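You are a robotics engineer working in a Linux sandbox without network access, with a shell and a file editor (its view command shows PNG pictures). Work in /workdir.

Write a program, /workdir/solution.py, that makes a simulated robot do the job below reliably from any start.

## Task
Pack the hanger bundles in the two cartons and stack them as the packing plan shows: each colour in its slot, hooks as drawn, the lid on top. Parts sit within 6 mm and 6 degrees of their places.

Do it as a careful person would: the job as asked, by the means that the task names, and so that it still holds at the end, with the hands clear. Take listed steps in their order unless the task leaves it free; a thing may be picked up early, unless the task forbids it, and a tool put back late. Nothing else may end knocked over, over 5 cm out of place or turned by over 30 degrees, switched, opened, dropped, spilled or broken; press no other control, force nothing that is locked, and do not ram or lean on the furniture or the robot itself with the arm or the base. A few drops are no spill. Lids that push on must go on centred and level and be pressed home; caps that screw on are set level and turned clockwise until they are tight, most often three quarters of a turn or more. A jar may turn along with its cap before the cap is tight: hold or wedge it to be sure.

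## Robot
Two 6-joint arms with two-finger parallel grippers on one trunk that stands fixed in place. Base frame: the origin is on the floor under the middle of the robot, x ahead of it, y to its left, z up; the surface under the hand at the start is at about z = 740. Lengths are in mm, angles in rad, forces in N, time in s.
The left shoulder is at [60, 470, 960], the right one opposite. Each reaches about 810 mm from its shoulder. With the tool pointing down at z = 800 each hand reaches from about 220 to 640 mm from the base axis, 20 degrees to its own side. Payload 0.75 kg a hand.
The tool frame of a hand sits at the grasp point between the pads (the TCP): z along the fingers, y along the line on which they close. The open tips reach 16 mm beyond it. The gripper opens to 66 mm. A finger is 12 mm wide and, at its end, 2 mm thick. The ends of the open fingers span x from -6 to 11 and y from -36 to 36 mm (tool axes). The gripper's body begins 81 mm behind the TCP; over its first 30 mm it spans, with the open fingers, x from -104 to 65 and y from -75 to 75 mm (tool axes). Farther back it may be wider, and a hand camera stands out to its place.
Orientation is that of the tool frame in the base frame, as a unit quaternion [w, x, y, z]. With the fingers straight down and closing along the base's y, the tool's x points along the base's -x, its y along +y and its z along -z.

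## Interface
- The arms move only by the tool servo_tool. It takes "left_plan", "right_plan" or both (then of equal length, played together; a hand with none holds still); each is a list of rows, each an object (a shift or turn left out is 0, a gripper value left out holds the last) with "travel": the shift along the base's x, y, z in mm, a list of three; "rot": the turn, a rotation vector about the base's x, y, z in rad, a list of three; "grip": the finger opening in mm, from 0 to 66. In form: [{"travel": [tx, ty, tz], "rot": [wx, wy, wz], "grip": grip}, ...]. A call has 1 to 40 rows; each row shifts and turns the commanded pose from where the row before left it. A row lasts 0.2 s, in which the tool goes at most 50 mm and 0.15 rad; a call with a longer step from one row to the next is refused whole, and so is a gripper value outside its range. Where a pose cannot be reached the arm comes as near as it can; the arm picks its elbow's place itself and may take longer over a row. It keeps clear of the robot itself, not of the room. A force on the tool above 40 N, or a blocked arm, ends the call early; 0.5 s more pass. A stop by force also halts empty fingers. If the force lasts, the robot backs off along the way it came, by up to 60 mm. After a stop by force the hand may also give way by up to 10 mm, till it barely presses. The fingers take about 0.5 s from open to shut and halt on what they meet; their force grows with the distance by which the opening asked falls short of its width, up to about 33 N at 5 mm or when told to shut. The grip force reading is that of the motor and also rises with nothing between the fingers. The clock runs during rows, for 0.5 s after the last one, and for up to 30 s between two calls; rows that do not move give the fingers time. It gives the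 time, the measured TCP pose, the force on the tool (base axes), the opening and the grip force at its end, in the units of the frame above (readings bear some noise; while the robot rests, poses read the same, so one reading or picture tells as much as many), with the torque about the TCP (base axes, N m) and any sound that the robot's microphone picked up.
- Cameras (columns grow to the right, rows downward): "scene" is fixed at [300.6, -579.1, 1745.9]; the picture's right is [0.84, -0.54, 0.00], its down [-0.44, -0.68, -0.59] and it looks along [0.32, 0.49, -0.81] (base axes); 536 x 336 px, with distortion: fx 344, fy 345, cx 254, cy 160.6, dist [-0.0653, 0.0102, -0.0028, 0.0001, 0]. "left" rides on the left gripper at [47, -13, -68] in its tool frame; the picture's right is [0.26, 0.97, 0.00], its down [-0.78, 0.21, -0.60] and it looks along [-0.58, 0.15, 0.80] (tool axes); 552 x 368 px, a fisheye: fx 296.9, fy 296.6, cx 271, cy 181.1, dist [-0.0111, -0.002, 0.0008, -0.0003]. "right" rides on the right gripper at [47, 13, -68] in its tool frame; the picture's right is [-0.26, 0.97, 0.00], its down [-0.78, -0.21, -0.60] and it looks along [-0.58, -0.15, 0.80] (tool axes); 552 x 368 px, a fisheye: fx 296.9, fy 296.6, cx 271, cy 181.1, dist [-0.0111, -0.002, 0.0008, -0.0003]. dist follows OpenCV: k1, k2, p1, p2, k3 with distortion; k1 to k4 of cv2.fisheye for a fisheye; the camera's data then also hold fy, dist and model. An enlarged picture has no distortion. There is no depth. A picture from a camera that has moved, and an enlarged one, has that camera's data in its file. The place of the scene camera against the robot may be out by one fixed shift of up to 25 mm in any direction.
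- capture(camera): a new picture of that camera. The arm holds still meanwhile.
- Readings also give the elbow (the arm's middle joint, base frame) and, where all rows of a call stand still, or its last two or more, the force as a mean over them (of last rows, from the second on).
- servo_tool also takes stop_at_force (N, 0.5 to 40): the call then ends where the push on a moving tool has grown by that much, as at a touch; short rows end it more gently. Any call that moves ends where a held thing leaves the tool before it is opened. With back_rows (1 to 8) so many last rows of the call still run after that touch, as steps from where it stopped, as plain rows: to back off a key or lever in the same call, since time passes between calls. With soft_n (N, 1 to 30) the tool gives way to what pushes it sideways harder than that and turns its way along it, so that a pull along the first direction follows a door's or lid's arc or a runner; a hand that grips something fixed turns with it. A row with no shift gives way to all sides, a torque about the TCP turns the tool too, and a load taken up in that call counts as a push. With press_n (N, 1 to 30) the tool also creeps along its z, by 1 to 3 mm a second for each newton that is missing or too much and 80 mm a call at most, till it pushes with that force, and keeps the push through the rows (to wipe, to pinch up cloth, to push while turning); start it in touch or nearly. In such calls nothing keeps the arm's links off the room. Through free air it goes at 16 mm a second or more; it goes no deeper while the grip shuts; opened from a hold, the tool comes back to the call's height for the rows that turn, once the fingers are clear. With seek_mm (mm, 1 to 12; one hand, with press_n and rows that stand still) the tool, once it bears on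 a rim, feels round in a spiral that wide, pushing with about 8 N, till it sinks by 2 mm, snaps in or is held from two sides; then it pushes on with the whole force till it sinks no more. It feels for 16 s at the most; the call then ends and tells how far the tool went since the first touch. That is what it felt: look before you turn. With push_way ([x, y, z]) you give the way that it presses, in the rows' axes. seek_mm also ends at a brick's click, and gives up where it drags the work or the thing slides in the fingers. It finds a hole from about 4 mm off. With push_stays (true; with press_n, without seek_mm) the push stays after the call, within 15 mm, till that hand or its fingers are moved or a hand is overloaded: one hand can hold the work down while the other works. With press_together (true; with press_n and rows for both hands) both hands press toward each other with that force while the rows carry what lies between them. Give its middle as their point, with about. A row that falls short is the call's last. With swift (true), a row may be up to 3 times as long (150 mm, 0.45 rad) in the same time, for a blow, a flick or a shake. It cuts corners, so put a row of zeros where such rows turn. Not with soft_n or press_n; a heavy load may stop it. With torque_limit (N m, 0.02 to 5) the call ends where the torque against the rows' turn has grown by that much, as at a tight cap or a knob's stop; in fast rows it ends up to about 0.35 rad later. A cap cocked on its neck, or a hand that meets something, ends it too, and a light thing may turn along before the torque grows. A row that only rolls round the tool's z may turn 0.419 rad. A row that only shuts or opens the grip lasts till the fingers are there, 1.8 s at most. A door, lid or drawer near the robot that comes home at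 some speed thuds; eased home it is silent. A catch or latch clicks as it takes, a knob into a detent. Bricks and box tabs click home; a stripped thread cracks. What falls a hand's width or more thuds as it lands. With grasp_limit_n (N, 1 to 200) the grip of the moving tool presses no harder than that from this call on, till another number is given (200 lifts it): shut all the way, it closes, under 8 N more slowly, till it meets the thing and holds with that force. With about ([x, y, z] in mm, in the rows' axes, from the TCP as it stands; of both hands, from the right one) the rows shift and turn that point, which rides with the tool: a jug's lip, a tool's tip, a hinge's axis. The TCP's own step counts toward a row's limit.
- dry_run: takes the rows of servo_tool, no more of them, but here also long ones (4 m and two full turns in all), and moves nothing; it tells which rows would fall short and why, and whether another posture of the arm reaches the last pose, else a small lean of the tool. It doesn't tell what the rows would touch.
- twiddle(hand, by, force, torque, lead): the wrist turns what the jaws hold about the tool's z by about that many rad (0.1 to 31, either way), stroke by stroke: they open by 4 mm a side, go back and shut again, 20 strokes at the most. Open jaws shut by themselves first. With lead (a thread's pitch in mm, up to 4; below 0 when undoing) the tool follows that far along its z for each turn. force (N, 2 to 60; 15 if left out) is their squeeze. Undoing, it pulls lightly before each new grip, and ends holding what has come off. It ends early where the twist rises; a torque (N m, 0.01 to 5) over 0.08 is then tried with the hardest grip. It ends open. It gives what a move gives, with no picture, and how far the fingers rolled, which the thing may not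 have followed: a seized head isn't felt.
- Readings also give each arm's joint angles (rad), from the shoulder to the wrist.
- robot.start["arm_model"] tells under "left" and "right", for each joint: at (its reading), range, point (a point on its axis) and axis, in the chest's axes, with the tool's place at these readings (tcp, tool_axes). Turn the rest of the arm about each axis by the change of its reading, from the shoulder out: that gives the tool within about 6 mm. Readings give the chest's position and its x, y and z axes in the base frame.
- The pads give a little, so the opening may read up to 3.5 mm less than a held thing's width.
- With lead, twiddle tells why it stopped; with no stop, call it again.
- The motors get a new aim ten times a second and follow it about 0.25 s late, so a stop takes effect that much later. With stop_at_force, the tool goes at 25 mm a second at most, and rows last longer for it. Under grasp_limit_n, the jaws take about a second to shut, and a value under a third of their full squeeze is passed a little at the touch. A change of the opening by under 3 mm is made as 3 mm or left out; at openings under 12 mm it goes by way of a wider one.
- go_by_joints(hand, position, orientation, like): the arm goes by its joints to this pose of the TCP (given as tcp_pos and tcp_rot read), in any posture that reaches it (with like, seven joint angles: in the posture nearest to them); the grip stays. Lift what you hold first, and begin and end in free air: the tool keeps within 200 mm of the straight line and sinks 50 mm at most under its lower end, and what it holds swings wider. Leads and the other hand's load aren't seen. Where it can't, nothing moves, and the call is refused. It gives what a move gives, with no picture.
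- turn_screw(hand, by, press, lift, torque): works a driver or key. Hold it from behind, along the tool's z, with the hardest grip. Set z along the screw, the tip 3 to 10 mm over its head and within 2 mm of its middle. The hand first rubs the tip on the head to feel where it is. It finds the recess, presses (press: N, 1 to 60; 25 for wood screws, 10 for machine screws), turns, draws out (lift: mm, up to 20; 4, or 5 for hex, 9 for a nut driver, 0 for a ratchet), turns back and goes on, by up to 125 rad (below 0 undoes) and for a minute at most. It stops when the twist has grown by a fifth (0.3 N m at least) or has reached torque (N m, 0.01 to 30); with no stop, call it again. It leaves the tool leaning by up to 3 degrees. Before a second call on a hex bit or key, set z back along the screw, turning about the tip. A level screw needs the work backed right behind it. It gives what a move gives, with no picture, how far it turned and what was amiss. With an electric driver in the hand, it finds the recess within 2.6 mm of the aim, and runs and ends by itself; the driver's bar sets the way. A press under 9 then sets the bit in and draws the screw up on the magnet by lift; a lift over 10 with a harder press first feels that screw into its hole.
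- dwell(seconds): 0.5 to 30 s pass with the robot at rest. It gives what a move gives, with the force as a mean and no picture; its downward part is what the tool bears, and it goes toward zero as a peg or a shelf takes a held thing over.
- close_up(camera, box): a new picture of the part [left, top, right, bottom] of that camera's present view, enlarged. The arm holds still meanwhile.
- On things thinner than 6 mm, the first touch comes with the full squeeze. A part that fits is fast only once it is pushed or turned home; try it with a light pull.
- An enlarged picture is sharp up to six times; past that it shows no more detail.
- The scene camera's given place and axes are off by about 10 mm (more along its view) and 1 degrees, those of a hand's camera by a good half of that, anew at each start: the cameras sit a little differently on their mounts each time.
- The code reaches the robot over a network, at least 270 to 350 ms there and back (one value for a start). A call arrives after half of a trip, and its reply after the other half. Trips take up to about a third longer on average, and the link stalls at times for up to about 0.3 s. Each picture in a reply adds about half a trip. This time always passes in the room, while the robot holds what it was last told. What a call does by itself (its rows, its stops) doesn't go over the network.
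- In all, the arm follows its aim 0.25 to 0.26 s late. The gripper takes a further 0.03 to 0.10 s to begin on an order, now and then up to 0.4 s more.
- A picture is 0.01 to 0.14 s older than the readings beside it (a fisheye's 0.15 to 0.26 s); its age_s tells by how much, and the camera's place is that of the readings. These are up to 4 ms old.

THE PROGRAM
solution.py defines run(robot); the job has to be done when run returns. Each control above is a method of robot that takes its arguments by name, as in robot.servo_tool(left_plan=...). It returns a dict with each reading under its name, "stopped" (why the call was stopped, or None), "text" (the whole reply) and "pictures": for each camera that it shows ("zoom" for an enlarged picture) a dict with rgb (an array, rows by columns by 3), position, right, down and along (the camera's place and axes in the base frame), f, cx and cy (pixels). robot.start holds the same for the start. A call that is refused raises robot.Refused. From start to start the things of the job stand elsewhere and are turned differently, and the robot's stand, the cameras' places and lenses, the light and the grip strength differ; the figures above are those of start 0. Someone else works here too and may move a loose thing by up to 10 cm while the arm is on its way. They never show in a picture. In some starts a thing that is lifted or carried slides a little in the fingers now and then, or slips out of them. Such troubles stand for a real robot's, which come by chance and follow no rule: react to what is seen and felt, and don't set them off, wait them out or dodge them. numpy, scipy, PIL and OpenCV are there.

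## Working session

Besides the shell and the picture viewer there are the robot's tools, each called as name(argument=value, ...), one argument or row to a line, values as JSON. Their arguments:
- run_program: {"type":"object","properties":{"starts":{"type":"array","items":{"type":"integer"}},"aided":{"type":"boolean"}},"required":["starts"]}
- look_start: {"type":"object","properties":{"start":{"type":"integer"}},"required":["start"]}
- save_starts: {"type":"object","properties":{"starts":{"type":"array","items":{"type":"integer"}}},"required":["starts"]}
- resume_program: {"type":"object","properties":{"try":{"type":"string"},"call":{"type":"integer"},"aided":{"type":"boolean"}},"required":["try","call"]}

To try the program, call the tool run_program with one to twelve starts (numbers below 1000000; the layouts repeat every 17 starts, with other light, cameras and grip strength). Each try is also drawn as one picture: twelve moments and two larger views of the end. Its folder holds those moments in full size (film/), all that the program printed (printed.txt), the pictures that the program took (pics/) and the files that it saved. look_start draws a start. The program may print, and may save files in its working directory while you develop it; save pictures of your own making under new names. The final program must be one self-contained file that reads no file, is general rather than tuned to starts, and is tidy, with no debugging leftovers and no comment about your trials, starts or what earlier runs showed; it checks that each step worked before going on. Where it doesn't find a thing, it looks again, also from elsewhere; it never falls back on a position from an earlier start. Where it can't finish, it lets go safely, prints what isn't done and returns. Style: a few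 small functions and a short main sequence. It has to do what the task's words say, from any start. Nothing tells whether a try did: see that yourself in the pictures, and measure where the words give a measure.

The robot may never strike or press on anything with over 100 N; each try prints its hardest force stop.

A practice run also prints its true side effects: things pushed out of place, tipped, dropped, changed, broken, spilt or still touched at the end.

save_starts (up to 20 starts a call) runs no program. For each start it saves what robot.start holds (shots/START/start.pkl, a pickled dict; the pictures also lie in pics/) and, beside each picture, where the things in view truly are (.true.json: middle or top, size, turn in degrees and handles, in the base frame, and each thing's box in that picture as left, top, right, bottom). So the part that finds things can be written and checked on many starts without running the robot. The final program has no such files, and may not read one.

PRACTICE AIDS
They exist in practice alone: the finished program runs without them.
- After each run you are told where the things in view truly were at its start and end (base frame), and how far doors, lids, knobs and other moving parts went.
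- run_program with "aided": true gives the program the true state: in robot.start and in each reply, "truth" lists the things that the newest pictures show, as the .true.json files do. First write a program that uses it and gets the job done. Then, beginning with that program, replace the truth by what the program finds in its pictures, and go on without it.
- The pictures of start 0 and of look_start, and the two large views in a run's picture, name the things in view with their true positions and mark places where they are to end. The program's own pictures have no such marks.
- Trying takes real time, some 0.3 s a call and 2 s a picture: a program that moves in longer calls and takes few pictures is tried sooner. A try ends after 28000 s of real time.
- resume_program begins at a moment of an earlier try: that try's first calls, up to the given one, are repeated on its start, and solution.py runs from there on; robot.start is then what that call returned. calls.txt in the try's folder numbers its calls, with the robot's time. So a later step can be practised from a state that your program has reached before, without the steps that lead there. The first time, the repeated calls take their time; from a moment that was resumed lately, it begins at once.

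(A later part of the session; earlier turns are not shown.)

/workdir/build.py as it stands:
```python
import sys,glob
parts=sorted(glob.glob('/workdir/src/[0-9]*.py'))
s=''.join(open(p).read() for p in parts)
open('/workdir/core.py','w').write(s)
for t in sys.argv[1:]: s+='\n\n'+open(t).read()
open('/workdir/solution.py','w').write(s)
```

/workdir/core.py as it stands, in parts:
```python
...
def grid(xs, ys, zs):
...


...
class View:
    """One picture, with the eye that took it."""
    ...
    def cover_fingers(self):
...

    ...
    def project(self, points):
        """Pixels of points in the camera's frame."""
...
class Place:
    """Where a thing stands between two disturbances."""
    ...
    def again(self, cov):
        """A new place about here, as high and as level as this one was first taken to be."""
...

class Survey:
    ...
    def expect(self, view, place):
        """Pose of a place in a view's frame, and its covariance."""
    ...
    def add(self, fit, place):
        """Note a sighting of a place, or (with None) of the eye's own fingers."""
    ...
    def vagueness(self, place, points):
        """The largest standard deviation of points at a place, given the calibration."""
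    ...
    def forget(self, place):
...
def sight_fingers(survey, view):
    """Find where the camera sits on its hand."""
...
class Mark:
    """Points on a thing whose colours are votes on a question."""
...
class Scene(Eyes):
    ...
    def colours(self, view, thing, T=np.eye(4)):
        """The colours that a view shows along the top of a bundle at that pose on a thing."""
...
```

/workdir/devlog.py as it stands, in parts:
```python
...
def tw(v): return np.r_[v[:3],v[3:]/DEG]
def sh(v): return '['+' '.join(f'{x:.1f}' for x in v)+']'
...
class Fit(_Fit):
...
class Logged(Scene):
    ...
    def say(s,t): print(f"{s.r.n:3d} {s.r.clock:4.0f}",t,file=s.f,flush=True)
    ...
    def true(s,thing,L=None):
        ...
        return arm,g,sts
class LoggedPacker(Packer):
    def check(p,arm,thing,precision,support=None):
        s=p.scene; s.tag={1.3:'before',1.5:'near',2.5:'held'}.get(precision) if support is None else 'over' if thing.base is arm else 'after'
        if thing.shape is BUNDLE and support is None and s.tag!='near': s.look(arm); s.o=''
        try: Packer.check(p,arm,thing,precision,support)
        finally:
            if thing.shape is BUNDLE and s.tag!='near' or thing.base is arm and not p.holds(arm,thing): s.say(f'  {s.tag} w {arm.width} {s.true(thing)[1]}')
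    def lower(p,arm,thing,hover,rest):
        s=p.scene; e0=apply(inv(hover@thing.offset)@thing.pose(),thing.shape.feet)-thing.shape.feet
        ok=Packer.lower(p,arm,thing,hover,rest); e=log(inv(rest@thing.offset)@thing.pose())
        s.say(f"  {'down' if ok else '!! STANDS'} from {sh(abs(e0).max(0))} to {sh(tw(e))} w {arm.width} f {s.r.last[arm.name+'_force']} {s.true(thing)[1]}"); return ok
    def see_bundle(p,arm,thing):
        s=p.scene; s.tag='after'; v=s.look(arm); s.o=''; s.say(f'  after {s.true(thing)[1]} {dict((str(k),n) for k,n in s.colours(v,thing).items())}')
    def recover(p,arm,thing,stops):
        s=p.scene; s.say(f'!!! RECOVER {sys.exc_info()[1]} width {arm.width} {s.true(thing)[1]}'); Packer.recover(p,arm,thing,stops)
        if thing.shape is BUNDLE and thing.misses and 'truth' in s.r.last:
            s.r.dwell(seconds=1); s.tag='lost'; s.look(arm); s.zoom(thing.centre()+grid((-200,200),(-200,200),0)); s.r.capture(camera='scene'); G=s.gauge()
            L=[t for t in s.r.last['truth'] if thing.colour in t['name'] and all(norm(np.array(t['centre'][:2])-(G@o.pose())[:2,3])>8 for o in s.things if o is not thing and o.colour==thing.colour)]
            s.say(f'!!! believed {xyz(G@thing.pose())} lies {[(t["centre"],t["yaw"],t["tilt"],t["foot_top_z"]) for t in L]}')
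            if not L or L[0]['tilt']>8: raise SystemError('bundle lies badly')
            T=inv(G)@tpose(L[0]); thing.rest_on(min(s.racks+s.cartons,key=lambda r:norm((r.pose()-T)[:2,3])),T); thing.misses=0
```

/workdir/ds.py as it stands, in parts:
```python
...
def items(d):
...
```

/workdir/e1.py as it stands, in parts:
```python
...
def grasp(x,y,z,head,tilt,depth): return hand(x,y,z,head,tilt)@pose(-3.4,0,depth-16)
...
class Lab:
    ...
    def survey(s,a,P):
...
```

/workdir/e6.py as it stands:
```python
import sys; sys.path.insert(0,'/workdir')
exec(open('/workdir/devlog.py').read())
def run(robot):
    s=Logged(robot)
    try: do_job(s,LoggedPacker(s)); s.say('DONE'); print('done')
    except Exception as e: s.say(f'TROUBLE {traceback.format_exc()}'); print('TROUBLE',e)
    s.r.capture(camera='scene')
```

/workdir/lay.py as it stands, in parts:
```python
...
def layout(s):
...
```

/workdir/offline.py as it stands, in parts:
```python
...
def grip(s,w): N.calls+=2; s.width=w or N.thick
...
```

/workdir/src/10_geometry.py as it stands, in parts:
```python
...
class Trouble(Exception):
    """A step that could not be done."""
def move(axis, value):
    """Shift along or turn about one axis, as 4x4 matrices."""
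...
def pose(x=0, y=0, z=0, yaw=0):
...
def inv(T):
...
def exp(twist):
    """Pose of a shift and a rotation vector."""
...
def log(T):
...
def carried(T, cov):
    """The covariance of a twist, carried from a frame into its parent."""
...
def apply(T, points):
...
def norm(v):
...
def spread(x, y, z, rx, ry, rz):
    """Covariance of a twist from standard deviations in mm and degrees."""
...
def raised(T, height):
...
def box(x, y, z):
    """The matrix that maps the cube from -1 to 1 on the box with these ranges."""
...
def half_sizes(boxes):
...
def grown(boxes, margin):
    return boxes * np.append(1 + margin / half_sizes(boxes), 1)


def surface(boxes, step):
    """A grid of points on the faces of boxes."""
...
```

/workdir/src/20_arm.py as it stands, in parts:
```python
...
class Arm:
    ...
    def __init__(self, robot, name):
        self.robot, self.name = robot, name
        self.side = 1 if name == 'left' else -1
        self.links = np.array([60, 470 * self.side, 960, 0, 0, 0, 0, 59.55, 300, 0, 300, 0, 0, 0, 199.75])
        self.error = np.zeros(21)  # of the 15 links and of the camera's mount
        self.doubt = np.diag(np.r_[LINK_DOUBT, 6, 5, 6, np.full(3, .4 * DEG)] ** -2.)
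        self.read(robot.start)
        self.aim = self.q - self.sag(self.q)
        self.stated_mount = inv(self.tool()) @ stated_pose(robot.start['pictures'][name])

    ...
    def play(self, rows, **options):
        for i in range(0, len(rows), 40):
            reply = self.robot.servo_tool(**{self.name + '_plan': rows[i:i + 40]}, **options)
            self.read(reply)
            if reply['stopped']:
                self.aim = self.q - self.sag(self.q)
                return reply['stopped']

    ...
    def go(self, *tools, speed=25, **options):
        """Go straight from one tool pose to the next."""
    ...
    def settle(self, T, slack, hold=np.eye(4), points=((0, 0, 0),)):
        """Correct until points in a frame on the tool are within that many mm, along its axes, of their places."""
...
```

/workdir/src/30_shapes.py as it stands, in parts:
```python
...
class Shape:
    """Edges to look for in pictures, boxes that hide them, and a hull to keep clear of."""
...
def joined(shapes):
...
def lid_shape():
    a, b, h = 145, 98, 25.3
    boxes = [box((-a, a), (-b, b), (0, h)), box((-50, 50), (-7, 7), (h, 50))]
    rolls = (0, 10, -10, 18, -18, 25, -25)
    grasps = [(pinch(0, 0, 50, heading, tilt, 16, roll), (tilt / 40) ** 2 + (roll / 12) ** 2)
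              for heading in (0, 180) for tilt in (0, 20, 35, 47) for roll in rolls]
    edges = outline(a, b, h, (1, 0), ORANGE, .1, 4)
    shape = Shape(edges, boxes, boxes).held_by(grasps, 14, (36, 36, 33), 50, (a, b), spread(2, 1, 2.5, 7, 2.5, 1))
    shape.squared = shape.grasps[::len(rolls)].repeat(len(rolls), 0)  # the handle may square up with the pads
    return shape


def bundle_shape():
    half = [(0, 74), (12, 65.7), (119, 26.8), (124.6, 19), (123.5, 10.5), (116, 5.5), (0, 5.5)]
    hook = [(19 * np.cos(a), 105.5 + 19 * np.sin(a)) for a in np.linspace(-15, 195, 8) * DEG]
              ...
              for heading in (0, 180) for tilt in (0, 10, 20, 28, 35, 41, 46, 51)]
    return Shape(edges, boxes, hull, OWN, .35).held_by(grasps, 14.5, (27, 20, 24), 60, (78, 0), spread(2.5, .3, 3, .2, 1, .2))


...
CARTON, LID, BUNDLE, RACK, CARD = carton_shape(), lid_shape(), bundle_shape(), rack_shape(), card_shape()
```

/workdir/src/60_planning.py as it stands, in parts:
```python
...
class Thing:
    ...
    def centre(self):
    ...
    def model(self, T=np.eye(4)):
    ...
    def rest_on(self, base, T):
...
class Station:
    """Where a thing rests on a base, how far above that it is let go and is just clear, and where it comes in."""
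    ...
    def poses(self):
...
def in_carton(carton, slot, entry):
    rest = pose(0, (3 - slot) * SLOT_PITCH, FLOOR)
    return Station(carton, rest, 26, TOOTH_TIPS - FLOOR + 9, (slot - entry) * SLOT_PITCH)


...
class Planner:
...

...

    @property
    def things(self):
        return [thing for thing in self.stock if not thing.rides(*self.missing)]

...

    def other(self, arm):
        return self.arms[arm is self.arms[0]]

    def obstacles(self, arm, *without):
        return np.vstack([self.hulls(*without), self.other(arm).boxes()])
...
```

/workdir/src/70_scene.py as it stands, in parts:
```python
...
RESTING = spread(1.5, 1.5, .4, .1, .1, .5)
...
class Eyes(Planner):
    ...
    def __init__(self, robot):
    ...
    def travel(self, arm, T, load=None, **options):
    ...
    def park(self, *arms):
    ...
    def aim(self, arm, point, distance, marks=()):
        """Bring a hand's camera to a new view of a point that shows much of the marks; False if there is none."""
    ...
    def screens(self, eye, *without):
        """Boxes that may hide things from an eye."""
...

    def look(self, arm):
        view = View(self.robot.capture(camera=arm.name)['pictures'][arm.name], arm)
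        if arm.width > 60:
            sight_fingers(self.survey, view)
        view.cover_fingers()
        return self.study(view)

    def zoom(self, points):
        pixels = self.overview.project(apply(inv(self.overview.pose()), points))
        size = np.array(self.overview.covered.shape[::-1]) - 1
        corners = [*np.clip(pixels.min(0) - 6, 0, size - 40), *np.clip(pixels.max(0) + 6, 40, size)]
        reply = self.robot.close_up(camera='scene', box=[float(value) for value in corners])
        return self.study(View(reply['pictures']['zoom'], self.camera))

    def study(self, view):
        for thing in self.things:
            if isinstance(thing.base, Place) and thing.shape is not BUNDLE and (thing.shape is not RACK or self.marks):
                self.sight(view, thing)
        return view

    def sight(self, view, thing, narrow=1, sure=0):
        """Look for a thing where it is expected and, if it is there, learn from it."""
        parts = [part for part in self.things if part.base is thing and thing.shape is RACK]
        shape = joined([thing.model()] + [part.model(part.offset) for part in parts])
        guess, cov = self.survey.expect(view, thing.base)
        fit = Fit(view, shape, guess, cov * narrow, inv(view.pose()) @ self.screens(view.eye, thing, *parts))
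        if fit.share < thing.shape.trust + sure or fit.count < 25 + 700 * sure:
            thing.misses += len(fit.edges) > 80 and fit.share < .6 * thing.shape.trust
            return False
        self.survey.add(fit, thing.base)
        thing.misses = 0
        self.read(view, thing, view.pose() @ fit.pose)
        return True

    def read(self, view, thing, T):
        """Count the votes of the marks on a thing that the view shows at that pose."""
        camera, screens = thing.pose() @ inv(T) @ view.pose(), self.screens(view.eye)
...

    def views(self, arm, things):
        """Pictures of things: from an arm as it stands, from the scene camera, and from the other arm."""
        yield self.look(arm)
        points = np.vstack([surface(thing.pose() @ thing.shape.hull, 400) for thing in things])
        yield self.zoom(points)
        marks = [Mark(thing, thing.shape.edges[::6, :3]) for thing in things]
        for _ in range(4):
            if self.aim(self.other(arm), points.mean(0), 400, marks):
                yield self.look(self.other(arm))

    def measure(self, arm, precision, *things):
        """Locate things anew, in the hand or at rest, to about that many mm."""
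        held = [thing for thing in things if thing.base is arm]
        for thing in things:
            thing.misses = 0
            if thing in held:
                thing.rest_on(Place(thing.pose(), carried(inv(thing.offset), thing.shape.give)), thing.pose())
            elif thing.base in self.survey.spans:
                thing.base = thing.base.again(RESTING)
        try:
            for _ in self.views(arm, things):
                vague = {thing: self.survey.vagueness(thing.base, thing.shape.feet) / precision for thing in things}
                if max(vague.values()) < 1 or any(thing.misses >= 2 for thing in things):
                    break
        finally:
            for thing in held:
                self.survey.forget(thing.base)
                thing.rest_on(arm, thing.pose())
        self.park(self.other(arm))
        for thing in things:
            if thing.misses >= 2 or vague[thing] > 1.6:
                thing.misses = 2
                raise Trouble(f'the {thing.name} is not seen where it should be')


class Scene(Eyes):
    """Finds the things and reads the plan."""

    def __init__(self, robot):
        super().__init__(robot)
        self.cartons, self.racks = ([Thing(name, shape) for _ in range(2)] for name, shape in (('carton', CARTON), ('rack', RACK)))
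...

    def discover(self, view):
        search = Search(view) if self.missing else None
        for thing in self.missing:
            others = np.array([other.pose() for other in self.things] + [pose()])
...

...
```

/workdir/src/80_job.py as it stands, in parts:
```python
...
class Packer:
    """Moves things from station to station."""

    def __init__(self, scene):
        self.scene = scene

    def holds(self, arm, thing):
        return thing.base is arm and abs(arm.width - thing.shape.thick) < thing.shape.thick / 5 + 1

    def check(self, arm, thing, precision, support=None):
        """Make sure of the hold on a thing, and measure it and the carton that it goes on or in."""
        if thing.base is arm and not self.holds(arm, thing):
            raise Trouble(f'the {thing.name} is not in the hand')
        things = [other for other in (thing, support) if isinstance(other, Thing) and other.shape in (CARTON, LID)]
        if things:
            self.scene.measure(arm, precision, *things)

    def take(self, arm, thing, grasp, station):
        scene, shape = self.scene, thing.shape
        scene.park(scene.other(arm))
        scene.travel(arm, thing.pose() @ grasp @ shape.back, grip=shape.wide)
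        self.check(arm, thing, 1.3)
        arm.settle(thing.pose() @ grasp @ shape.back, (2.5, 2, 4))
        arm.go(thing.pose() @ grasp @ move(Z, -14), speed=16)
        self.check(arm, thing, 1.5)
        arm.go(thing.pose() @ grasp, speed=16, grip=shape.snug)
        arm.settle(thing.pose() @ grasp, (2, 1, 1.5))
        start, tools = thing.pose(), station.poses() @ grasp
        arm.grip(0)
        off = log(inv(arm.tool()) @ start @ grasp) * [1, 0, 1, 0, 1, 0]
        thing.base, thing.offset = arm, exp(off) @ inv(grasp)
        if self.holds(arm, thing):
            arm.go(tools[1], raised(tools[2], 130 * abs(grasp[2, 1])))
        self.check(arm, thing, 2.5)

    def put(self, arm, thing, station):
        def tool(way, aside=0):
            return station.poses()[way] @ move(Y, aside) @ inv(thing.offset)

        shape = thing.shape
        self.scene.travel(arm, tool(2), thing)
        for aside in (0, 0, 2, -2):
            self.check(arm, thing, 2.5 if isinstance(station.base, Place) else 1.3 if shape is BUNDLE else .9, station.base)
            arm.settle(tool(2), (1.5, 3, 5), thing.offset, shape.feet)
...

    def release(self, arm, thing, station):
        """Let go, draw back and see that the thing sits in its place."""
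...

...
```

```bash
cd /workdir; cp -r src src_ctx5
python3 - <<'E'
import re
def sub(f,a,b,n=1):
    p='src/'+f; s=open(p).read(); assert s.count(a)>=1,(f,a); open(p,'w').write(s.replace(a,b) if n==0 else s.replace(a,b,n))
sub('10_geometry.py',"""    return boxes * np.append(1 + margin / half_sizes(boxes), 1)""","""    return boxes * np.insert(1 + margin / half_sizes(boxes), 3, 1, -1)[..., None, :]""")
sub('20_arm.py',"""        self.robot, self.name = robot, name
""","""        self.robot, self.name, self.other = robot, name, None
""")
sub('20_arm.py',"""            self.read(reply)
""","""            self.read(reply)
            self.other.read(reply)
""")
sub('60_planning.py',"""    def other(self, arm):
        return self.arms[arm is self.arms[0]]

""","")
sub('60_planning.py',"""None

    @property""","""None
        arms[0].other, arms[1].other = arms[::-1]

    @property""")
for f in('60_planning.py','70_scene.py','80_job.py'):
    p='src/'+f; s=open(p).read(); open(p,'w').write(re.sub(r'(self|scene)\.other\(arm\)','arm.other',s))
sub('60_planning.py',"Station(carton, rest, 26,","Station(carton, rest, 38,")
sub('30_shapes.py',"(27, 20, 24), 60, (78, 0), spread(2.5, .3, 3, .2, 1, .2))","(27, 20, 22), 60, (78, 0), spread(2.5, .5, 3.5, 3, 3, 1.5))")
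sub('30_shapes.py',"""    shape = Shape(edges, boxes, boxes).held_by""","""    shadow = box((-a, a), (-b, b), (-30, 0))
    shape = Shape(edges, boxes + [shadow], boxes).held_by""")
s=open('src/70_scene.py').read()
a=s.index("    def look(self, arm):"); b=s.index("    def read(self, view, thing, T):")
s=s[:a]+'''    def look(self, arm):
        view = View(self.robot.capture(camera=arm.name)['pictures'][arm.name], arm)
        if arm.width > 60:
            sight_fingers(self.survey, view)
        view.cover_fingers()
        return view

    def zoom(self, points):
        pixels = self.overview.project(apply(inv(self.overview.pose()), points))
        size = np.array(self.overview.covered.shape[::-1]) - 1
        corners = [*np.clip(pixels.min(0) - 6, 0, size - 40), *np.clip(pixels.max(0) + 6, 40, size)]
        reply = self.robot.close_up(camera='scene', box=[float(value) for value in corners])
        return View(reply['pictures']['zoom'], self.camera)

    def study(self, view):
        for thing in self.things:
            too_near = thing.shape is BUNDLE and norm(thing.centre() - view.pose()[:3, 3]) < 160
            if isinstance(thing.base, Place) and not too_near and (thing.shape is not RACK or self.marks):
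                self.sight(view, thing)
        return view

    def sight(self, view, thing, narrow=1, sure=0):
        """Look for a thing where it is expected and, if it is there, learn from it."""
        parts = [part for part in self.things if part.base is thing and thing.shape is RACK]
        shape = joined([part.model(part.offset) for part in [thing] + parts])
        guess, cov = self.survey.expect(view, thing.base)
        fit = Fit(view, shape, guess, cov * narrow, inv(view.pose()) @ grown(self.screens(view.eye, thing, *parts), 1.5))
        if fit.share < thing.shape.trust + sure or fit.count < 25 + 700 * sure:
            thing.misses += len(fit.edges) > 80 and fit.share < .6 * thing.shape.trust
            return False
        self.survey.add(fit, thing.base)
        thing.misses = 0
        self.read(view, thing, view.pose() @ fit.pose @ thing.offset)
        return True

'''+s[b:]
a=s.index("    def views(self, arm, things):"); b=s.index("class Scene(Eyes)")
s=s[:a]+'''    def views(self, arm, things):
        """Pictures of things: from an arm as it stands, from the scene camera, and from the other arm."""
        yield self.look(arm)
        points = np.vstack([surface(thing.pose() @ thing.shape.hull, 400) for thing in things])
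        yield self.zoom(points)
        marks = [Mark(thing, thing.shape.edges[::6, :3]) for thing in things]
        target = (things[0].centre(), 280) if things[0].shape is BUNDLE else (points.mean(0), 400)
        for _ in range(4):
            if self.aim(arm.other, *target, marks):
                yield self.look(arm.other)

    def measure(self, arm, precision, *things):
        """Locate things anew, in the hand or at rest, to about that many mm."""
        holds = {thing: thing.offset for thing in things if thing.base is arm}
        for thing in things:
            thing.misses = 0
            if thing in holds:
                thing.rest_on(Place(thing.pose(), carried(inv(thing.offset), thing.shape.give)), thing.pose())
            elif thing.base in self.survey.spans:
                thing.base = thing.base.again(RESTING)
        try:
            for view in self.views(arm, things):
                for thing, hold in holds.items():
                    thing.offset = inv(thing.base.first) @ arm.pose() @ hold  # a resting arm creeps
                self.study(view)
                vague = {thing: self.survey.vagueness(thing.base, thing.shape.feet) / precision for thing in things}
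                if max(vague.values()) < 1 or any(thing.misses >= 2 for thing in things):
                    break
        finally:
            for thing in holds:
                self.survey.forget(thing.base)
                thing.rest_on(arm, thing.pose())
        self.park(arm.other)
        for thing in things:
            if thing.misses >= 2 or vague[thing] > 1.6:
                thing.misses = 2
                raise Trouble(f'the {thing.name} is not seen where it should be')


'''+s[b:]
s=s.replace('''    def discover(self, view):
        search =''','''    def discover(self, view):
        self.study(view)
        search =''')
open('src/70_scene.py','w').write(s)
s=open('src/80_job.py').read()
a=s.index("    def __init__(self, scene):"); b=s.index("    def release(")
s=s[:a]+'''    def __init__(self, scene):
        self.scene, self.width = scene, 0  # the opening when the held thing was last located

    def holds(self, arm, thing):
        return thing.base is arm and .55 < arm.width / thing.shape.thick < 1.5

    def slid(self, arm, thing):
        """Whether a bundle has moved along the tapered fingers."""
        return thing.shape is BUNDLE and thing.base is arm and abs(arm.width - self.width) > .35

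    def check(self, arm, thing, precision, support=None):
        """Make sure of the hold on a thing, and measure it and the carton that it goes on or in."""
        if thing.base is arm and not self.holds(arm, thing):
            raise Trouble(f'the {thing.name} is not in the hand')
        things = [thing] * (thing.shape is not BUNDLE or self.slid(arm, thing))
        things += [support] * (support in self.scene.cartons and thing.shape is not LID)
        if things:
            self.scene.measure(arm, precision, *things)
        if thing in things:
            self.width = arm.width

    def take(self, arm, thing, grasp, station):
        scene, shape = self.scene, thing.shape
        scene.park(arm.other)
        scene.travel(arm, thing.pose() @ grasp @ shape.back, grip=shape.wide)
        self.check(arm, thing, 1.3)
        arm.settle(thing.pose() @ grasp @ shape.back, (2.5, 2, 4))
        arm.go(thing.pose() @ grasp @ move(Z, -14), speed=16)
        self.check(arm, thing, 1.5)
        arm.go(thing.pose() @ grasp, speed=16, grip=shape.snug)
        arm.settle(thing.pose() @ grasp, (2, 1, 1.5))
        start, tools = thing.pose(), station.poses() @ grasp
        arm.grip(0)
        off = log(inv(arm.tool()) @ start @ grasp) * [1, 0, 1, 0, 1, 0]
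        thing.base, thing.offset, self.width = arm, exp(off) @ inv(grasp), arm.width
        if self.holds(arm, thing):
            arm.go(tools[1], raised(tools[2], 130 * abs(grasp[2, 1])))
        self.check(arm, thing, 2.5)

    def put(self, arm, thing, station):
        def tool(way, aside=0):
            return station.poses()[way] @ move(Y, aside) @ inv(thing.offset)

        shape, exact = thing.shape, station.base in self.scene.cartons
        if exact and shape is LID:
            self.scene.measure(arm, 1, station.base)  # before the lid hides it
        self.scene.travel(arm, tool(2), thing)
        for aside in (0, 0, 0, 2, -2):
            self.check(arm, thing, (1.3 if shape is BUNDLE else .9) if exact else 2.5, station.base)
            arm.settle(tool(2), (1.5, 3, 5), thing.offset, shape.feet)
            if self.lower(arm, thing, tool(2), tool(1, aside), 20):
                arm.settle(tool(1, aside), (1.5 if shape is BUNDLE else .9, .9, 2.5), thing.offset, shape.feet)
                if not self.slid(arm, thing) and self.lower(arm, thing, tool(1, aside), tool(0, aside), 10):
                    return self.release(arm, thing, station)
            arm.go(raised(arm.tool(), max(0, (tool(1) - arm.tool())[2, 3])), tool(2))
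            self.width = 0
        raise Trouble(f'the {thing.name} does not go in')

    def lower(self, arm, thing, top, bottom, speed):
        """Go down in stages, which are shorter when slow; False where the thing stands on something."""
        for target in np.linspace(top, bottom, 2 + int((top - bottom)[2, 3] / (.12 * speed ** 2 + 6.5)))[1:]:
            arm.go(target, speed=speed)
            if not self.holds(arm, thing):
                raise Trouble(f'the {thing.name} is not in the hand')
            if ((arm.tool() - target) @ thing.offset)[2, 3] > 3 + speed / 4:
                return False
        return True

'''+s[b:]
open('src/80_job.py','w').write(s)
E
grep -n "other(" src/*.py devlog.py offline.py
```

```text
(no output)
```

```bash
cd /workdir; python3 - <<'E'
def sub(f,a,b):
    p=f; s=open(p).read(); assert s.count(a)>=1,(f,a); open(p,'w').write(s.replace(a,b))
f='src/80_job.py'
sub(f,"tool(1, aside), 20):","tool(1, aside), 50):"); sub(f,"tool(0, aside), 10):","tool(0, aside), 19):")
sub(f,'''top, bottom, speed):
        """Go down in stages, which are shorter when slow; False where the thing stands on something."""''','''top, bottom, stage):
        """Go down in stages of at most that many mm; False where the thing stands on something."""''')
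sub(f,"(.12 * speed ** 2 + 6.5)","stage"); sub(f,"speed=speed)","speed=stage / 2)"); sub(f,"> 3 + speed / 4:","> 4 + stage / 12:")
f='devlog.py'
s=open(f).read(); a=s.index("class LoggedPacker"); b=s.index("    def recover(p")
s=s[:a]+'''FORCE=False
class LoggedPacker(Packer):
    def check(p,arm,thing,precision,support=None):
        s=p.scene
        if FORCE and thing.shape is BUNDLE and support is not None and p.holds(arm,thing) and not p.slid(arm,thing):
            off=thing.offset; s.tag='test'
            with suppress(Trouble): s.measure(arm,1.0,thing)
            thing.offset=off; thing.misses=0
        s.tag={1.3:'before',1.5:'near',2.5:'held'}.get(precision) if support is None else 'over' if thing.base is arm else 'after'
        if p.slid(arm,thing): s.say(f'  !! SLID {p.width} {arm.width} {s.true(thing)[1]}')
        try: Packer.check(p,arm,thing,precision,support)
        finally:
            if thing.shape is BUNDLE and s.tag=='over' or thing.base is arm and not p.holds(arm,thing): s.say(f'  {s.tag} w {arm.width} {s.true(thing)[1]}')
    def lower(p,arm,thing,hover,rest,stage):
        s=p.scene; e0=apply(inv(hover@thing.offset)@thing.pose(),thing.shape.feet)-thing.shape.feet
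        ok=Packer.lower(p,arm,thing,hover,rest,stage); e=log(inv(rest@thing.offset)@thing.pose())
        if stage<30 or not ok or abs(e[2])>5: s.say(f"  {'down' if ok else '!! STANDS'}{stage} from {sh(abs(e0).max(0))} to {sh(tw(e))} w {arm.width} f {s.r.last[arm.name+'_force']} {s.true(thing)[1]}")
        return ok
    def see_bundle(p,arm,thing):
        s=p.scene; s.tag='after'; v=s.study(s.look(arm)); s.o=''; s.say(f'  after {s.true(thing)[1]} {dict((str(k),n) for k,n in s.colours(v,thing).items())}')
'''+s[b:]
s=s.replace("s.look(arm); s.zoom(thing.centre()+grid((-200,200),(-200,200),0));","s.study(s.look(arm)); s.study(s.zoom(thing.centre()+grid((-200,200),(-200,200),0)));")
open(f,'w').write(s)
E
python3 build.py; grep -h 'lid:\|try lid\|lower carton:\|try lower' runs/016_start31/log.txt runs/016_start33/log.txt | cut -c1-130; python3 - <<'E'
from lay import layout
for k in range(17): print(k,[(t['name'][:3],int(t['centre'][0]),int(t['centre'][1]),int(t['yaw'])) for t in layout(k) if 'bundle' not in t['name'] and 'holder' not in t['name']])
E
```

```text
  3    6     try lid [638.8 375.7 740.   91.5]  +lid 0.99/186
 49  120 lower carton: left tilt 0 roll 0 at [-136.    3.] from [522.  51.] -> GOAL [368.  29. 740. -90.] aside 0
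372  635 lid: left tilt 36 roll 8 at [-3.  0.] from [652. 388.] -> GOAL [ 371.   28. 1013.   91.] aside 0
408  695 lid: left tilt 36 roll 8 at [-3.  0.] from [635. 339.] -> GOAL [ 371.   28. 1013.   91.] aside 0
446  758 lid: left tilt 47 roll 0 at [-2.  0.] from [648. 111.] -> GOAL [ 371.   28. 1013.   91.] aside 0
452  772     try lid [665.3  23.7 740.  131. ]  +lid 1.00/206
  3    7     try lid [ 470. -250.  740.   95.]  -lid 0.62/18
  3    7     try lid [ 515. -245.  740.   95.]  -lid 0.96/25
  3    7     try lid [1015. -585.  740.   95.]  -lid 0.63/113
  4    7     try lid [675. 415. 740.  90.]  -lid 0.50/121
  4    7     try lid [ 475. -250.  740.   95.]  -lid 0.86/25
  4    7     try lid [715. 480. 740.   5.]  -lid 0.52/126
  6   20     try lid [625. 420. 740.  90.]  -lid 0.68/120
  6   20     try lid [625. 395. 740.  90.]  -lid 0.68/120
  6   20     try lid [625. 360. 740.  90.]  -lid 0.15/59
  7   20     try lid [ 550. -150.  740.   10.]  -lid 1.00/16
  7   20     try lid [570. -85. 740.   5.]  -lid 0.00/0
  7   20     try lid [ 485. -170.  740.   15.]  -lid 0.56/15
  9   29     try lid [625. -45. 740.  95.]  -lid 0.79/90
  9   29     try lid [ 435. -335.  740.   95.]  -lid 0.27/80
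  9   29     try lid [ 920. -620.  740.    5.]  -lid 0.70/51
 10   29     try lid [ 635. -345.  740.   95.]  -lid 0.57/33
 10   29     try lid [ 635. -110.  740.    5.]  -lid 0.97/71
 10   29     try lid [631.4 421.4 740.   93.1]  +lid 1.00/117
 52  145 lower carton: left tilt 0 roll 0 at [-136.   -3.] from [517.  77.] -> GOAL [356.  56. 740. -90.] aside 0
 59  163     try lower carton [454.3 154.9 740.    5.7]  +low 0.91/96
 60  163 lower carton: left tilt 0 roll 0 at [-136.   -3.] from [455. 155.] -> GOAL [356.  56. 740. -90.] aside 0
0 [('yel', 590, 69, -27), ('gre', 795, -288, 55), ('car', 690, 390, -90)]
1 [('yel', 410, -49, 1), ('gre', 675, -346, 66), ('car', 646, 253, -95)]
2 [('yel', 460, 22, 168), ('gre', 752, -280, 154), ('car', 589, 387, -91)]
3 [('yel', 456, 11, -171), ('gre', 616, -340, -103), ('car', 604, 307, -96)]
4 [('yel', 584, 103, -2), ('gre', 753, -178, -77), ('car', 703, 407, -82)]
5 [('yel', 484, -94, -21), ('gre', 687, -405, 172), ('car', 586, 222, -87)]
6 [('yel', 537, 116, -14), ('gre', 755, -236, -59), ('car', 705, 433, -91)]
7 [('yel', 660, -105, 11), ('gre', 688, -475, -145), ('car', 597, 217, -91)]
8 [('yel', 412, -53, -73), ('gre', 756, -164, -84), ('car', 599, 335, -79)]
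9 [('yel', 572, -22, -165), ('gre', 705, -400, -81), ('car', 694, 310, -91)]
10 [('yel', 601, 156, -177), ('gre', 650, -288, -113), ('car', 574, 460, -89)]
11 [('yel', 497, 29, 169), ('gre', 777, -282, -97), ('car', 632, 383, -90)]
12 [('yel', 566, 101, 80), ('gre', 668, -238, -60), ('car', 606, 447, -84)]
13 [('yel', 583, -12, -174), ('gre', 780, -329, 30), ('car', 641, 287, -90)]
14 [('yel', 517, 49, -5), ('gre', 706, -291, 129), ('car', 648, 386, -88)]
15 [('yel', 424, -28, -36), ('gre', 626, -378, -92), ('car', 597, 305, -91)]
16 [('yel', 517, 75, 5), ('gre', 775, -243, -88), ('car', 640, 412, -88)]
```

```bash
cd /workdir; export OMP_NUM_THREADS=1; sed -i 's/^FORCE=False/FORCE=True/' devlog.py; python3 build.py e6.py; (python3 offline.py 0 3 & python3 offline.py 1 2; wait)
```

```text
0 ok 14s rows 1419 calls 261 moves 19
1 ok 16s rows 1548 calls 277 moves 20
2 ok 12s rows 1589 calls 249 moves 18
3 ok 15s rows 1540 calls 237 moves 17
```

run_program(
  starts=[34,35,36,37],
  aided=true,
)

```text
start 34: the program ran to its end; ended at 1245 s after 703 calls; force stops 0; side effects: none; picture: runs/017_start34/film.png
truly, at the start (base frame, mm): yellow banded carton middle [590.0, 69.0, 816.0], turned -27.0 degrees; green banded carton middle [794.0, -288.0, 816.0], turned 55.0 degrees; carton lid middle [690.0, 390.0, 765.0], turned -90.0 degrees; gold hanger bundle middle [427.0, -243.0, 808.0], turned -86.0 degrees; gold hanger bundle middle [415.0, 412.0, 808.0], turned -100.0 degrees; white hanger bundle middle [514.0, -236.0, 808.0], turned -86.0 degrees; white hanger bundle middle [501.0, 397.0, 808.0], turned 80.0 degrees; pink hanger bundle middle [358.0, 422.0, 808.0], turned -100.0 degrees; blue hanger bundle middle [369.0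, -248.0, 808.0], turned -86.0 degrees; blue hanger bundle middle [485.0, -239.0, 808.0], turned -86.0 degrees; white hanger bundle middle [444.0, 407.0, 808.0], turned -100.0 degrees; pink hanger bundle middle [543.0, -234.0, 808.0], turned -86.0 degrees; pink hanger bundle middle [530.0, 392.0, 808.0], turned -100.0 degrees; gold hanger bundle middle [387.0, 417.0, 808.0], turned 80.0 degrees; gold hanger bundle middle [456.0, -241.0, 808.0], turned 94.0 degrees; blue hanger bundle middle [473.0, 402.0, 808.0], turned -100.0 degrees
truly, at the end (base frame, mm): yellow banded carton middle [402.0, 70.0, 816.0], turned -92.0 degrees; green banded carton middle [402.0, 70.0, 960.0], turned -92.0 degrees; carton lid middle [402.0, 68.0, 1039.0], turned -92.0 degrees; bundle holder middle [444.0, 407.0, 766.0], turned -100.0 degrees
the right arm cannot reach: trying again
the blue bundle is not seen where it should be: trying again
the pink bundle is not seen where it should be: trying again
done

start 35: the program ran to its end; ended at 1380 s after 658 calls; force stops 0; side effects: none; picture: runs/017_start35/film.png
truly, at the start (base frame, mm): yellow banded carton middle [410.0, -49.0, 816.0], turned 1.0 degrees; green banded carton middle [675.0, -346.0, 816.0], turned 66.0 degrees; carton lid middle [646.0, 253.0, 765.0], turned -95.0 degrees; gold hanger bundle middle [352.0, -350.0, 808.0], turned -91.0 degrees; gold hanger bundle middle [364.0, 233.0, 808.0], turned -95.0 degrees; white hanger bundle middle [439.0, -352.0, 808.0], turned -91.0 degrees; white hanger bundle middle [450.0, 225.0, 808.0], turned 85.0 degrees; pink hanger bundle middle [306.0, 238.0, 808.0], turned -95.0 degrees; blue hanger bundle middle [294.0, -349.0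, 808.0], turned -91.0 degrees; blue hanger bundle middle [410.0, -351.0, 808.0], turned -91.0 degrees; white hanger bundle middle [393.0, 230.0, 808.0], turned -95.0 degrees; pink hanger bundle middle [468.0, -352.0, 808.0], turned -91.0 degrees; pink hanger bundle middle [479.0, 223.0, 808.0], turned -95.0 degrees; gold hanger bundle middle [335.0, 235.0, 808.0], turned 85.0 degrees; gold hanger bundle middle [381.0, -350.0, 808.0], turned 89.0 degrees; blue hanger bundle middle [422.0, 228.0, 808.0], turned -95.0 degrees
truly, at the end (base frame, mm): yellow banded carton middle [349.0, -62.0, 816.0], turned -89.0 degrees; green banded carton middle [349.0, -62.0, 960.0], turned -90.0 degrees; carton lid middle [349.0, -63.0, 1039.0], turned -89.0 degrees; gold hanger bundle middle [374.0, -60.0, 961.0], turned -90.0 degrees; white hanger bundle middle [421.0, -62.0, 961.0], turned -90.0 degrees; pink hanger bundle middle [301.0, -63.0, 961.0], turned -90.0 degrees; pink hanger bundle middle [324.0, -61.0, 961.0], turned -89.0 degrees; gold hanger bundle middle [349.0, -64.0, 961.0], turned -90.0 degrees; blue hanger bundle middle [397.0, -62.0, 961.0], turned -90.0 degrees; bundle holder middle [381.0, -350.0, 766.0], turned -91.0 degrees
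no way for the left arm: trying again
the upper carton is not seen where it should be: trying again
done

start 36: the program ran to its end; ended at 664 s after 265 calls; force stops 0; side effects: none; picture: runs/017_start36/film.png
truly, at the start (base frame, mm): yellow banded carton middle [460.0, 22.0, 816.0], turned 168.0 degrees; green banded carton middle [752.0, -280.0, 816.0], turned 154.0 degrees; carton lid middle [589.0, 387.0, 765.0], turned -91.0 degrees; gold hanger bundle middle [352.0, -293.0, 808.0], turned -90.0 degrees; gold hanger bundle middle [311.0, 397.0, 808.0], turned -82.0 degrees; white hanger bundle middle [439.0, -294.0, 808.0], turned -90.0 degrees; white hanger bundle middle [397.0, 410.0, 808.0], turned 98.0 degrees; pink hanger bundle middle [253.0, 388.0, 808.0], turned -82.0 degrees; blue hanger bundle middle [294.0, -293.0, 808.0], turned -90.0 degrees; blue hanger bundle middle [410.0, -293.0, 808.0], turned -90.0 degrees; white hanger bundle middle [339.0, 401.0, 808.0], turned -82.0 degrees; pink hanger bundle middle [468.0, -294.0, 808.0], turned -90.0 degrees; pink hanger bundle middle [426.0, 414.0, 808.0], turned -82.0 degrees; gold hanger bundle middle [282.0, 393.0, 808.0], turned 98.0 degrees; gold hanger bundle middle [381.0, -293.0, 808.0], turned 90.0 degrees; blue hanger bundle middle [368.0, 406.0, 808.0], turned -82.0 degrees
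truly, at the end (base frame, mm): yellow banded carton middle [460.0, 22.0, 816.0], turned 168.0 degrees; green banded carton middle [752.0, -280.0, 816.0], turned 154.0 degrees; carton lid middle [589.0, 387.0, 765.0], turned -91.0 degrees; gold hanger bundle middle [352.0, -293.0, 808.0], turned -90.0 degrees; gold hanger bundle middle [311.0, 397.0, 808.0], turned -82.0 degrees; white hanger bundle middle [439.0, -294.0, 808.0], turned -90.0 degrees; white hanger bundle middle [397.0, 410.0, 808.0], turned 98.0 degrees; pink hanger bundle middle [253.0, 388.0, 808.0], turned -82.0 degrees; blue hanger bundle middle [294.0, -293.0, 808.0], turned -90.0 degrees; blue hanger bundle middle [410.0, -293.0, 808.0], turned -90.0 degrees; white hanger bundle middle [339.0, 401.0, 808.0], turned -82.0 degrees; pink hanger bundle middle [468.0, -294.0, 808.0], turned -90.0 degrees; pink hanger bundle middle [426.0, 414.0, 808.0], turned -82.0 degrees; gold hanger bundle middle [282.0, 393.0, 808.0], turned 98.0 degrees; gold hanger bundle middle [381.0, -293.0, 808.0], turned 90.0 degrees; blue hanger bundle middle [368.0, 406.0, 808.0], turned -82.0 degrees
TROUBLE the bundles do not match the plan

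start 37: the program ran to its end; ended at 511 s after 234 calls; force stops 0; side effects: none; picture: runs/017_start37/film.png
truly, at the start (base frame, mm): yellow banded carton middle [456.0, 11.0, 816.0], turned -171.0 degrees; green banded carton middle [615.0, -340.0, 816.0], turned -103.0 degrees; carton lid middle [605.0, 307.0, 765.0], turned -96.0 degrees; gold hanger bundle middle [320.0, -321.0, 808.0], turned -85.0 degrees; gold hanger bundle middle [318.0, 327.0, 808.0], turned -100.0 degrees; white hanger bundle middle [407.0, -313.0, 808.0], turned -85.0 degrees; white hanger bundle middle [404.0, 311.0, 808.0], turned 80.0 degrees; pink hanger bundle middle [261.0, 337.0, 808.0], turned -100.0 degrees; blue hanger bundle middle [262.0, -326.0, 808.0], turned -85.0 degrees; blue hanger bundle middle [378.0, -316.0, 808.0], turned -85.0 degrees; white hanger bundle middle [347.0, 321.0, 808.0], turned -100.0 degrees; pink hanger bundle middle [436.0, -310.0, 808.0], turned -85.0 degrees; pink hanger bundle middle [432.0, 306.0, 808.0], turned -100.0 degrees; gold hanger bundle middle [290.0, 332.0, 808.0], turned 80.0 degrees; gold hanger bundle middle [349.0, -318.0, 808.0], turned 95.0 degrees; blue hanger bundle middle [375.0, 316.0, 808.0], turned -100.0 degrees
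truly, at the end (base frame, mm): yellow banded carton middle [308.0, 15.0, 816.0], turned 92.0 degrees; green banded carton middle [615.0, -340.0, 816.0], turned -103.0 degrees; carton lid middle [605.0, 307.0, 765.0], turned -96.0 degrees; gold hanger bundle middle [382.0, 6.0, 849.0], turned 93.0 degrees; gold hanger bundle middle [318.0, 327.0, 808.0], turned -100.0 degrees; white hanger bundle middle [407.0, -313.0, 808.0], turned -85.0 degrees; white hanger bundle middle [404.0, 311.0, 808.0], turned 80.0 degrees; pink hanger bundle middle [261.0, 337.0, 808.0], turned -100.0 degrees; blue hanger bundle middle [262.0, -326.0, 808.0], turned -85.0 degrees; blue hanger bundle middle [378.0, -316.0, 808.0], turned -85.0 degrees; white hanger bundle middle [347.0, 321.0, 808.0], turned -100.0 degrees; pink hanger bundle middle [436.0, -310.0, 808.0], turned -85.0 degrees; pink hanger bundle middle [432.0, 306.0, 808.0], turned -100.0 degrees; gold hanger bundle middle [290.0, 332.0, 808.0], turned 80.0 degrees; gold hanger bundle middle [312.0, -383.0, 799.0], turned 87.0 degrees; blue hanger bundle middle [375.0, 316.0, 808.0], turned -100.0 degrees
the lower carton is not seen where it should be: trying again
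the gold bundle is not in the hand: trying again
TROUBLE bundle lies badly
```

```bash
cd /workdir; for s in 34 35 37; do echo == $s; grep -h 'BAD\|SURVEY\|!!\|DONE' runs/017_start$s/log.txt | cut -c1-200; done; echo == 36; grep -c . runs/017_start36/log.txt; grep -v 'try\||' runs/017_start36/log.txt | cut -c1-150 | head -20
```

```text
== 34
 58  138 SURVEY views [16, 10] worst 1.5 bad 0 plan True hooks {0: 20} cpu 13
111  223   !! STANDS19 from [1.1 1.9 1.5] to [-1.4 1.4 7.5 0.1 0.5 -0.2] w 12.9 f [1.9, 0.3, 5.4] err [-2.0 3.3 2.1] yaw -2.6 tilt 6/0.5 low 788/798
112  226   !! SLID 0 12.9 err [-2.1 2.5 3.0] yaw -2.9 tilt 5/1.2 low 893/900
125  248   !! STANDS19 from [1.1 0.3 1.1] to [-3.4 2.0 14.7 0.6 1.0 -0.3] w 12.9 f [15.3, 14.6, 4.0] err [1.5 0.9 1.0] yaw -0.8 tilt 2/1.1 low 803/804
126  251   !! SLID 0 12.9 err [1.2 0.8 0.7] yaw -1.2 tilt 0/0.5 low 903/902
133  264 !!! RECOVER the right arm cannot reach width 12.9 err [-0.5 1.2 0.6] yaw -0.7 tilt 0/1.2 low 908/907
199  378   !! STANDS19 from [0.3 0.5 0.8] to [-5.3 3.2 10.9 0.6 1.1 -0.3] w 12.9 f [10.5, 9.1, 13.6] err [2.3 0.2 5.8] yaw 0.2 tilt 1/1.3 low 807/800
200  380   !! SLID 0 12.9 err [1.2 0.7 6.5] yaw -1.0 tilt 2/1.1 low 905/901
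213  402   !! STANDS19 from [1.4 0.4 1.9] to [-2.3 5.3 6.9 0.5 0.9 -0.5] w 12.9 f [2.4, -0.5, 7.2] err [-6.1 -0.3 2.8] yaw -0.5 tilt 7/0.9 low 785/796
214  405   !! SLID 0 12.9 err [-6.6 0.2 2.7] yaw -1.3 tilt 6/1.2 low 890/898
216  405   over |r -low 0.18/75! v[8.0 2.1] |s -low 0.23/121!! v[8.0 2.1]
216  405 !!! RECOVER the blue bundle is not seen where it should be width 12.9 err [-6.6 0.2 3.7] yaw -1.3 tilt 6/1.2 low 891/898
218  410   !! SLID 0 12.9 err [-5.8 -0.2 2.2] yaw -0.6 tilt 7/0.3 low 874/886
242  449   !! SLID 13.6 12.9 err [2.3 -0.1 2.9] yaw -0.4 tilt 1/0.6 low 885/882
507  893   !! SLID 13.6 12.9 err [-6.9 0.1 3.7] yaw 0.2 tilt 4/0.3 low 1049/1055
528  932   !! SLID 13.6 12.9 err [-5.1 -0.1 4.4] yaw 0.5 tilt 3/0.3 low 1053/1055
540  954   !! STANDS19 from [0.2 0.3 0.2] to [9.3 -0.6 9.8 0.6 -1.9 -0.0] w 12.9 f [11.1, -12.7, 12.0] err [-8.1 -0.2 2.1] yaw 1.5 tilt 4/2.0 low 937/942
541  957   !! SLID 0 12.9 err [-1.4 0.7 1.5] yaw 1.5 tilt 1/1.6 low 1046/1044
587 1042   !! SLID 13.9 15.0 err [0.8 0.5 -5.0] yaw -0.5 tilt 1/0.4 low 800/807
589 1042 !!! RECOVER the pink bundle is not seen where it should be width 15.0 err [1.5 1.8 -5.0] yaw 0.2 tilt 1/1.2 low 801/807
591 1046   !! SLID 13.9 15.0 err [1.5 1.4 -5.8] yaw 1.0 tilt 2/0.4 low 801/811
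595 1055   !! SLID 13.9 15.0 err [1.5 -0.1 -6.5] yaw -1.1 tilt 2/0.6 low 804/814
599 1064   !! SLID 13.9 15.0 err [1.2 -0.1 -6.3] yaw -0.2 tilt 1/0.2 low 879/889
608 1078 !!! believed [ 413.6  405.3  750.5 -101.7   -0.9    0.9] lies [([414.0, 407.0, 808.0], -101.0, 0, [744.0, 871.0])]
638 1137   !! SLID 13.6 12.9 err [-4.3 0.2 4.4] yaw -0.4 tilt 2/0.3 low 1054/1055
702 1244 DONE
== 35
105  289 !!! lose rack
105  289 !!! lose rack
168  447 SURVEY views [29, 39] worst 1.0 bad 0 plan True hooks {0: 20} cpu 77
180  468 !!! RECOVER no way for the left arm width 4.5 err [0.0 0.7 1.2] yaw -0.2 tilt 2/1.7 low 749/749
261  612   !! STANDS19 from [0.7 0.4 1.3] to [-2.7 7.0 14.6 1.5 1.2 -0.5] w 13.2 f [3.7, -1.1, 18.5] err [1.6 -1.8 2.0] yaw -0.0 tilt 0/1.9 low 807/804
262  615   !! SLID 0 12.9 err [1.3 -1.5 2.3] yaw 0.3 tilt 3/1.2 low 896/897
375  847   test |r +gol 0.78/39 v[4.7] |s +gol 0.37/33 v[3.3] |l -gol 0.17/30! v[3.3] |l -gol 0.25/43! v[3.3] |l -gol 0.16/30!! v[3.3]
416  911   before |r +upp 0.75/76 v[1.5] |s -upp 0.24/165! v[1.5] |l -upp 0.19/137!! v[1.5]
416  911 !!! RECOVER the upper carton is not seen where it should be width 30.5 err [-65.3 -1.9 0.0] yaw 0.3 tilt 0/0.0 low 740/740
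417  913 !!! lose upper carton
529 1127   test |l v[8.0] |s +gol 0.51/81 v[6.0] |r -gol 0.33/75 v[5.9] |r +gol 0.35/62 v[1.2] |r -gol 0.10/16! v[1.2] |r -gol 0.07/12!! v[1.2]
657 1380 DONE
== 37
 53  137 !!! lose rack
 53  137 !!! lose rack
118  309 BAD pink bundle err [-3.3 0.3 0.6] yaw 2.0 tilt 0/0.0 low 744/744
118  309 BAD white bundle err [-1.9 0.2 0.6] yaw 2.0 tilt 0/0.0 low 744/744
118  309 BAD blue bundle err [-0.4 0.0 0.6] yaw 2.0 tilt 0/0.0 low 744/744
118  309 BAD gold bundle err [-0.1 0.0 0.5] yaw 2.0 tilt 0/0.0 low 744/744
118  309 BAD gold bundle err [1.6 -0.1 0.5] yaw 2.0 tilt 0/0.0 low 744/744
118  309 BAD blue bundle err [3.6 -0.3 0.5] yaw 2.0 tilt 0/0.0 low 744/744
118  309 SURVEY views [24, 25] worst 3.6 bad 6 plan True hooks {0: 24} cpu 53
179  414   !! SLID 13.9 15.0 err [-1.1 0.5 -5.5] yaw 0.2 tilt 3/0.7 low 871/883
191  438   test |r -low 0.15/42!! v[8.2] |s -low 0.33/55!!! +gol 0.59/79 v[1.6] |l -low 0.18/97!!!! -gol 0.29/50 v[1.6] |l -low 0.21/95!!!!! -gol 0.32/61 v[1.6] |l -low 0.23/28!!!!!! +gol 0.41/76 v[1.
193  438   over |r -low 0.15/61! v[2.1] |s -low 0.29/79!! v[2.1]
193  438 !!! RECOVER the lower carton is not seen where it should be width 15.0 err [-0.5 -1.4 -2.5] yaw -0.7 tilt 2/0.3 low 906/911
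200  457   test |r -low 0.17/53!!! v[8.2] |s +gol 0.56/102 v[1.6] |l +gol 0.58/95 v[1.0]
204  463   !! STANDS19 from [0.4 0.9 0.6] to [-2.8 -4.1 39.4 -0.9 -0.1 0.2] w 15.0 f [-0.5, -8.7, 17.0] err [-0.3 0.3 -1.9] yaw -0.2 tilt 1/0.9 low 790/793
205  465   !! SLID 0 15.0 err [-0.2 0.4 -2.1] yaw 0.1 tilt 1/1.1 low 878/880
207  465   over |r -low 0.18/59!!!! v[8.2] |s +gol 0.59/107 v[1.6]
217  480 !!! lose lower carton
227  503 !!! RECOVER the gold bundle is not in the hand width 0.0 err [-61.9 40.5 -8.3] yaw -6.2 tilt 45/0.3 low 744/744
233  508 !!! believed [ 349.3 -317.9  744.    93.2    0.    -0.3] lies [([382.0, 6.0, 849.0], 93.0, 18, [749.0, 949.0]), ([312.0, -383.0, 799.0], 87.0, 45, [744.0, 854.0])]
    try: do_job(s,LoggedPacker(s)); s.say('DONE'); print('done')
== 36
174
103  247 !!! lose rack
103  247 !!! lose rack
188  471 !!! lose rack
188  471 !!! lose rack
264  662 !!! lose rack
264  662 !!! lose rack
264  662 TROUBLE Traceback (most recent call last):
  File "solution.py", line 1540, in run
         ~~~~~~^^^^^^^^^^^^^^^^^^^
  File "solution.py", line 1526, in do_job
    tiers = share_out(scene.take_stock(), scene.racks, scene.bundles())
                      ~~~~~~~~~~~~~~~~^^
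  File "<string>", line 57, in take_stock
  File "solution.py", line 1264, in take_stock
    raise Trouble('the bundles do not match the plan')
<run_path>.Trouble: the bundles do not match the plan
```

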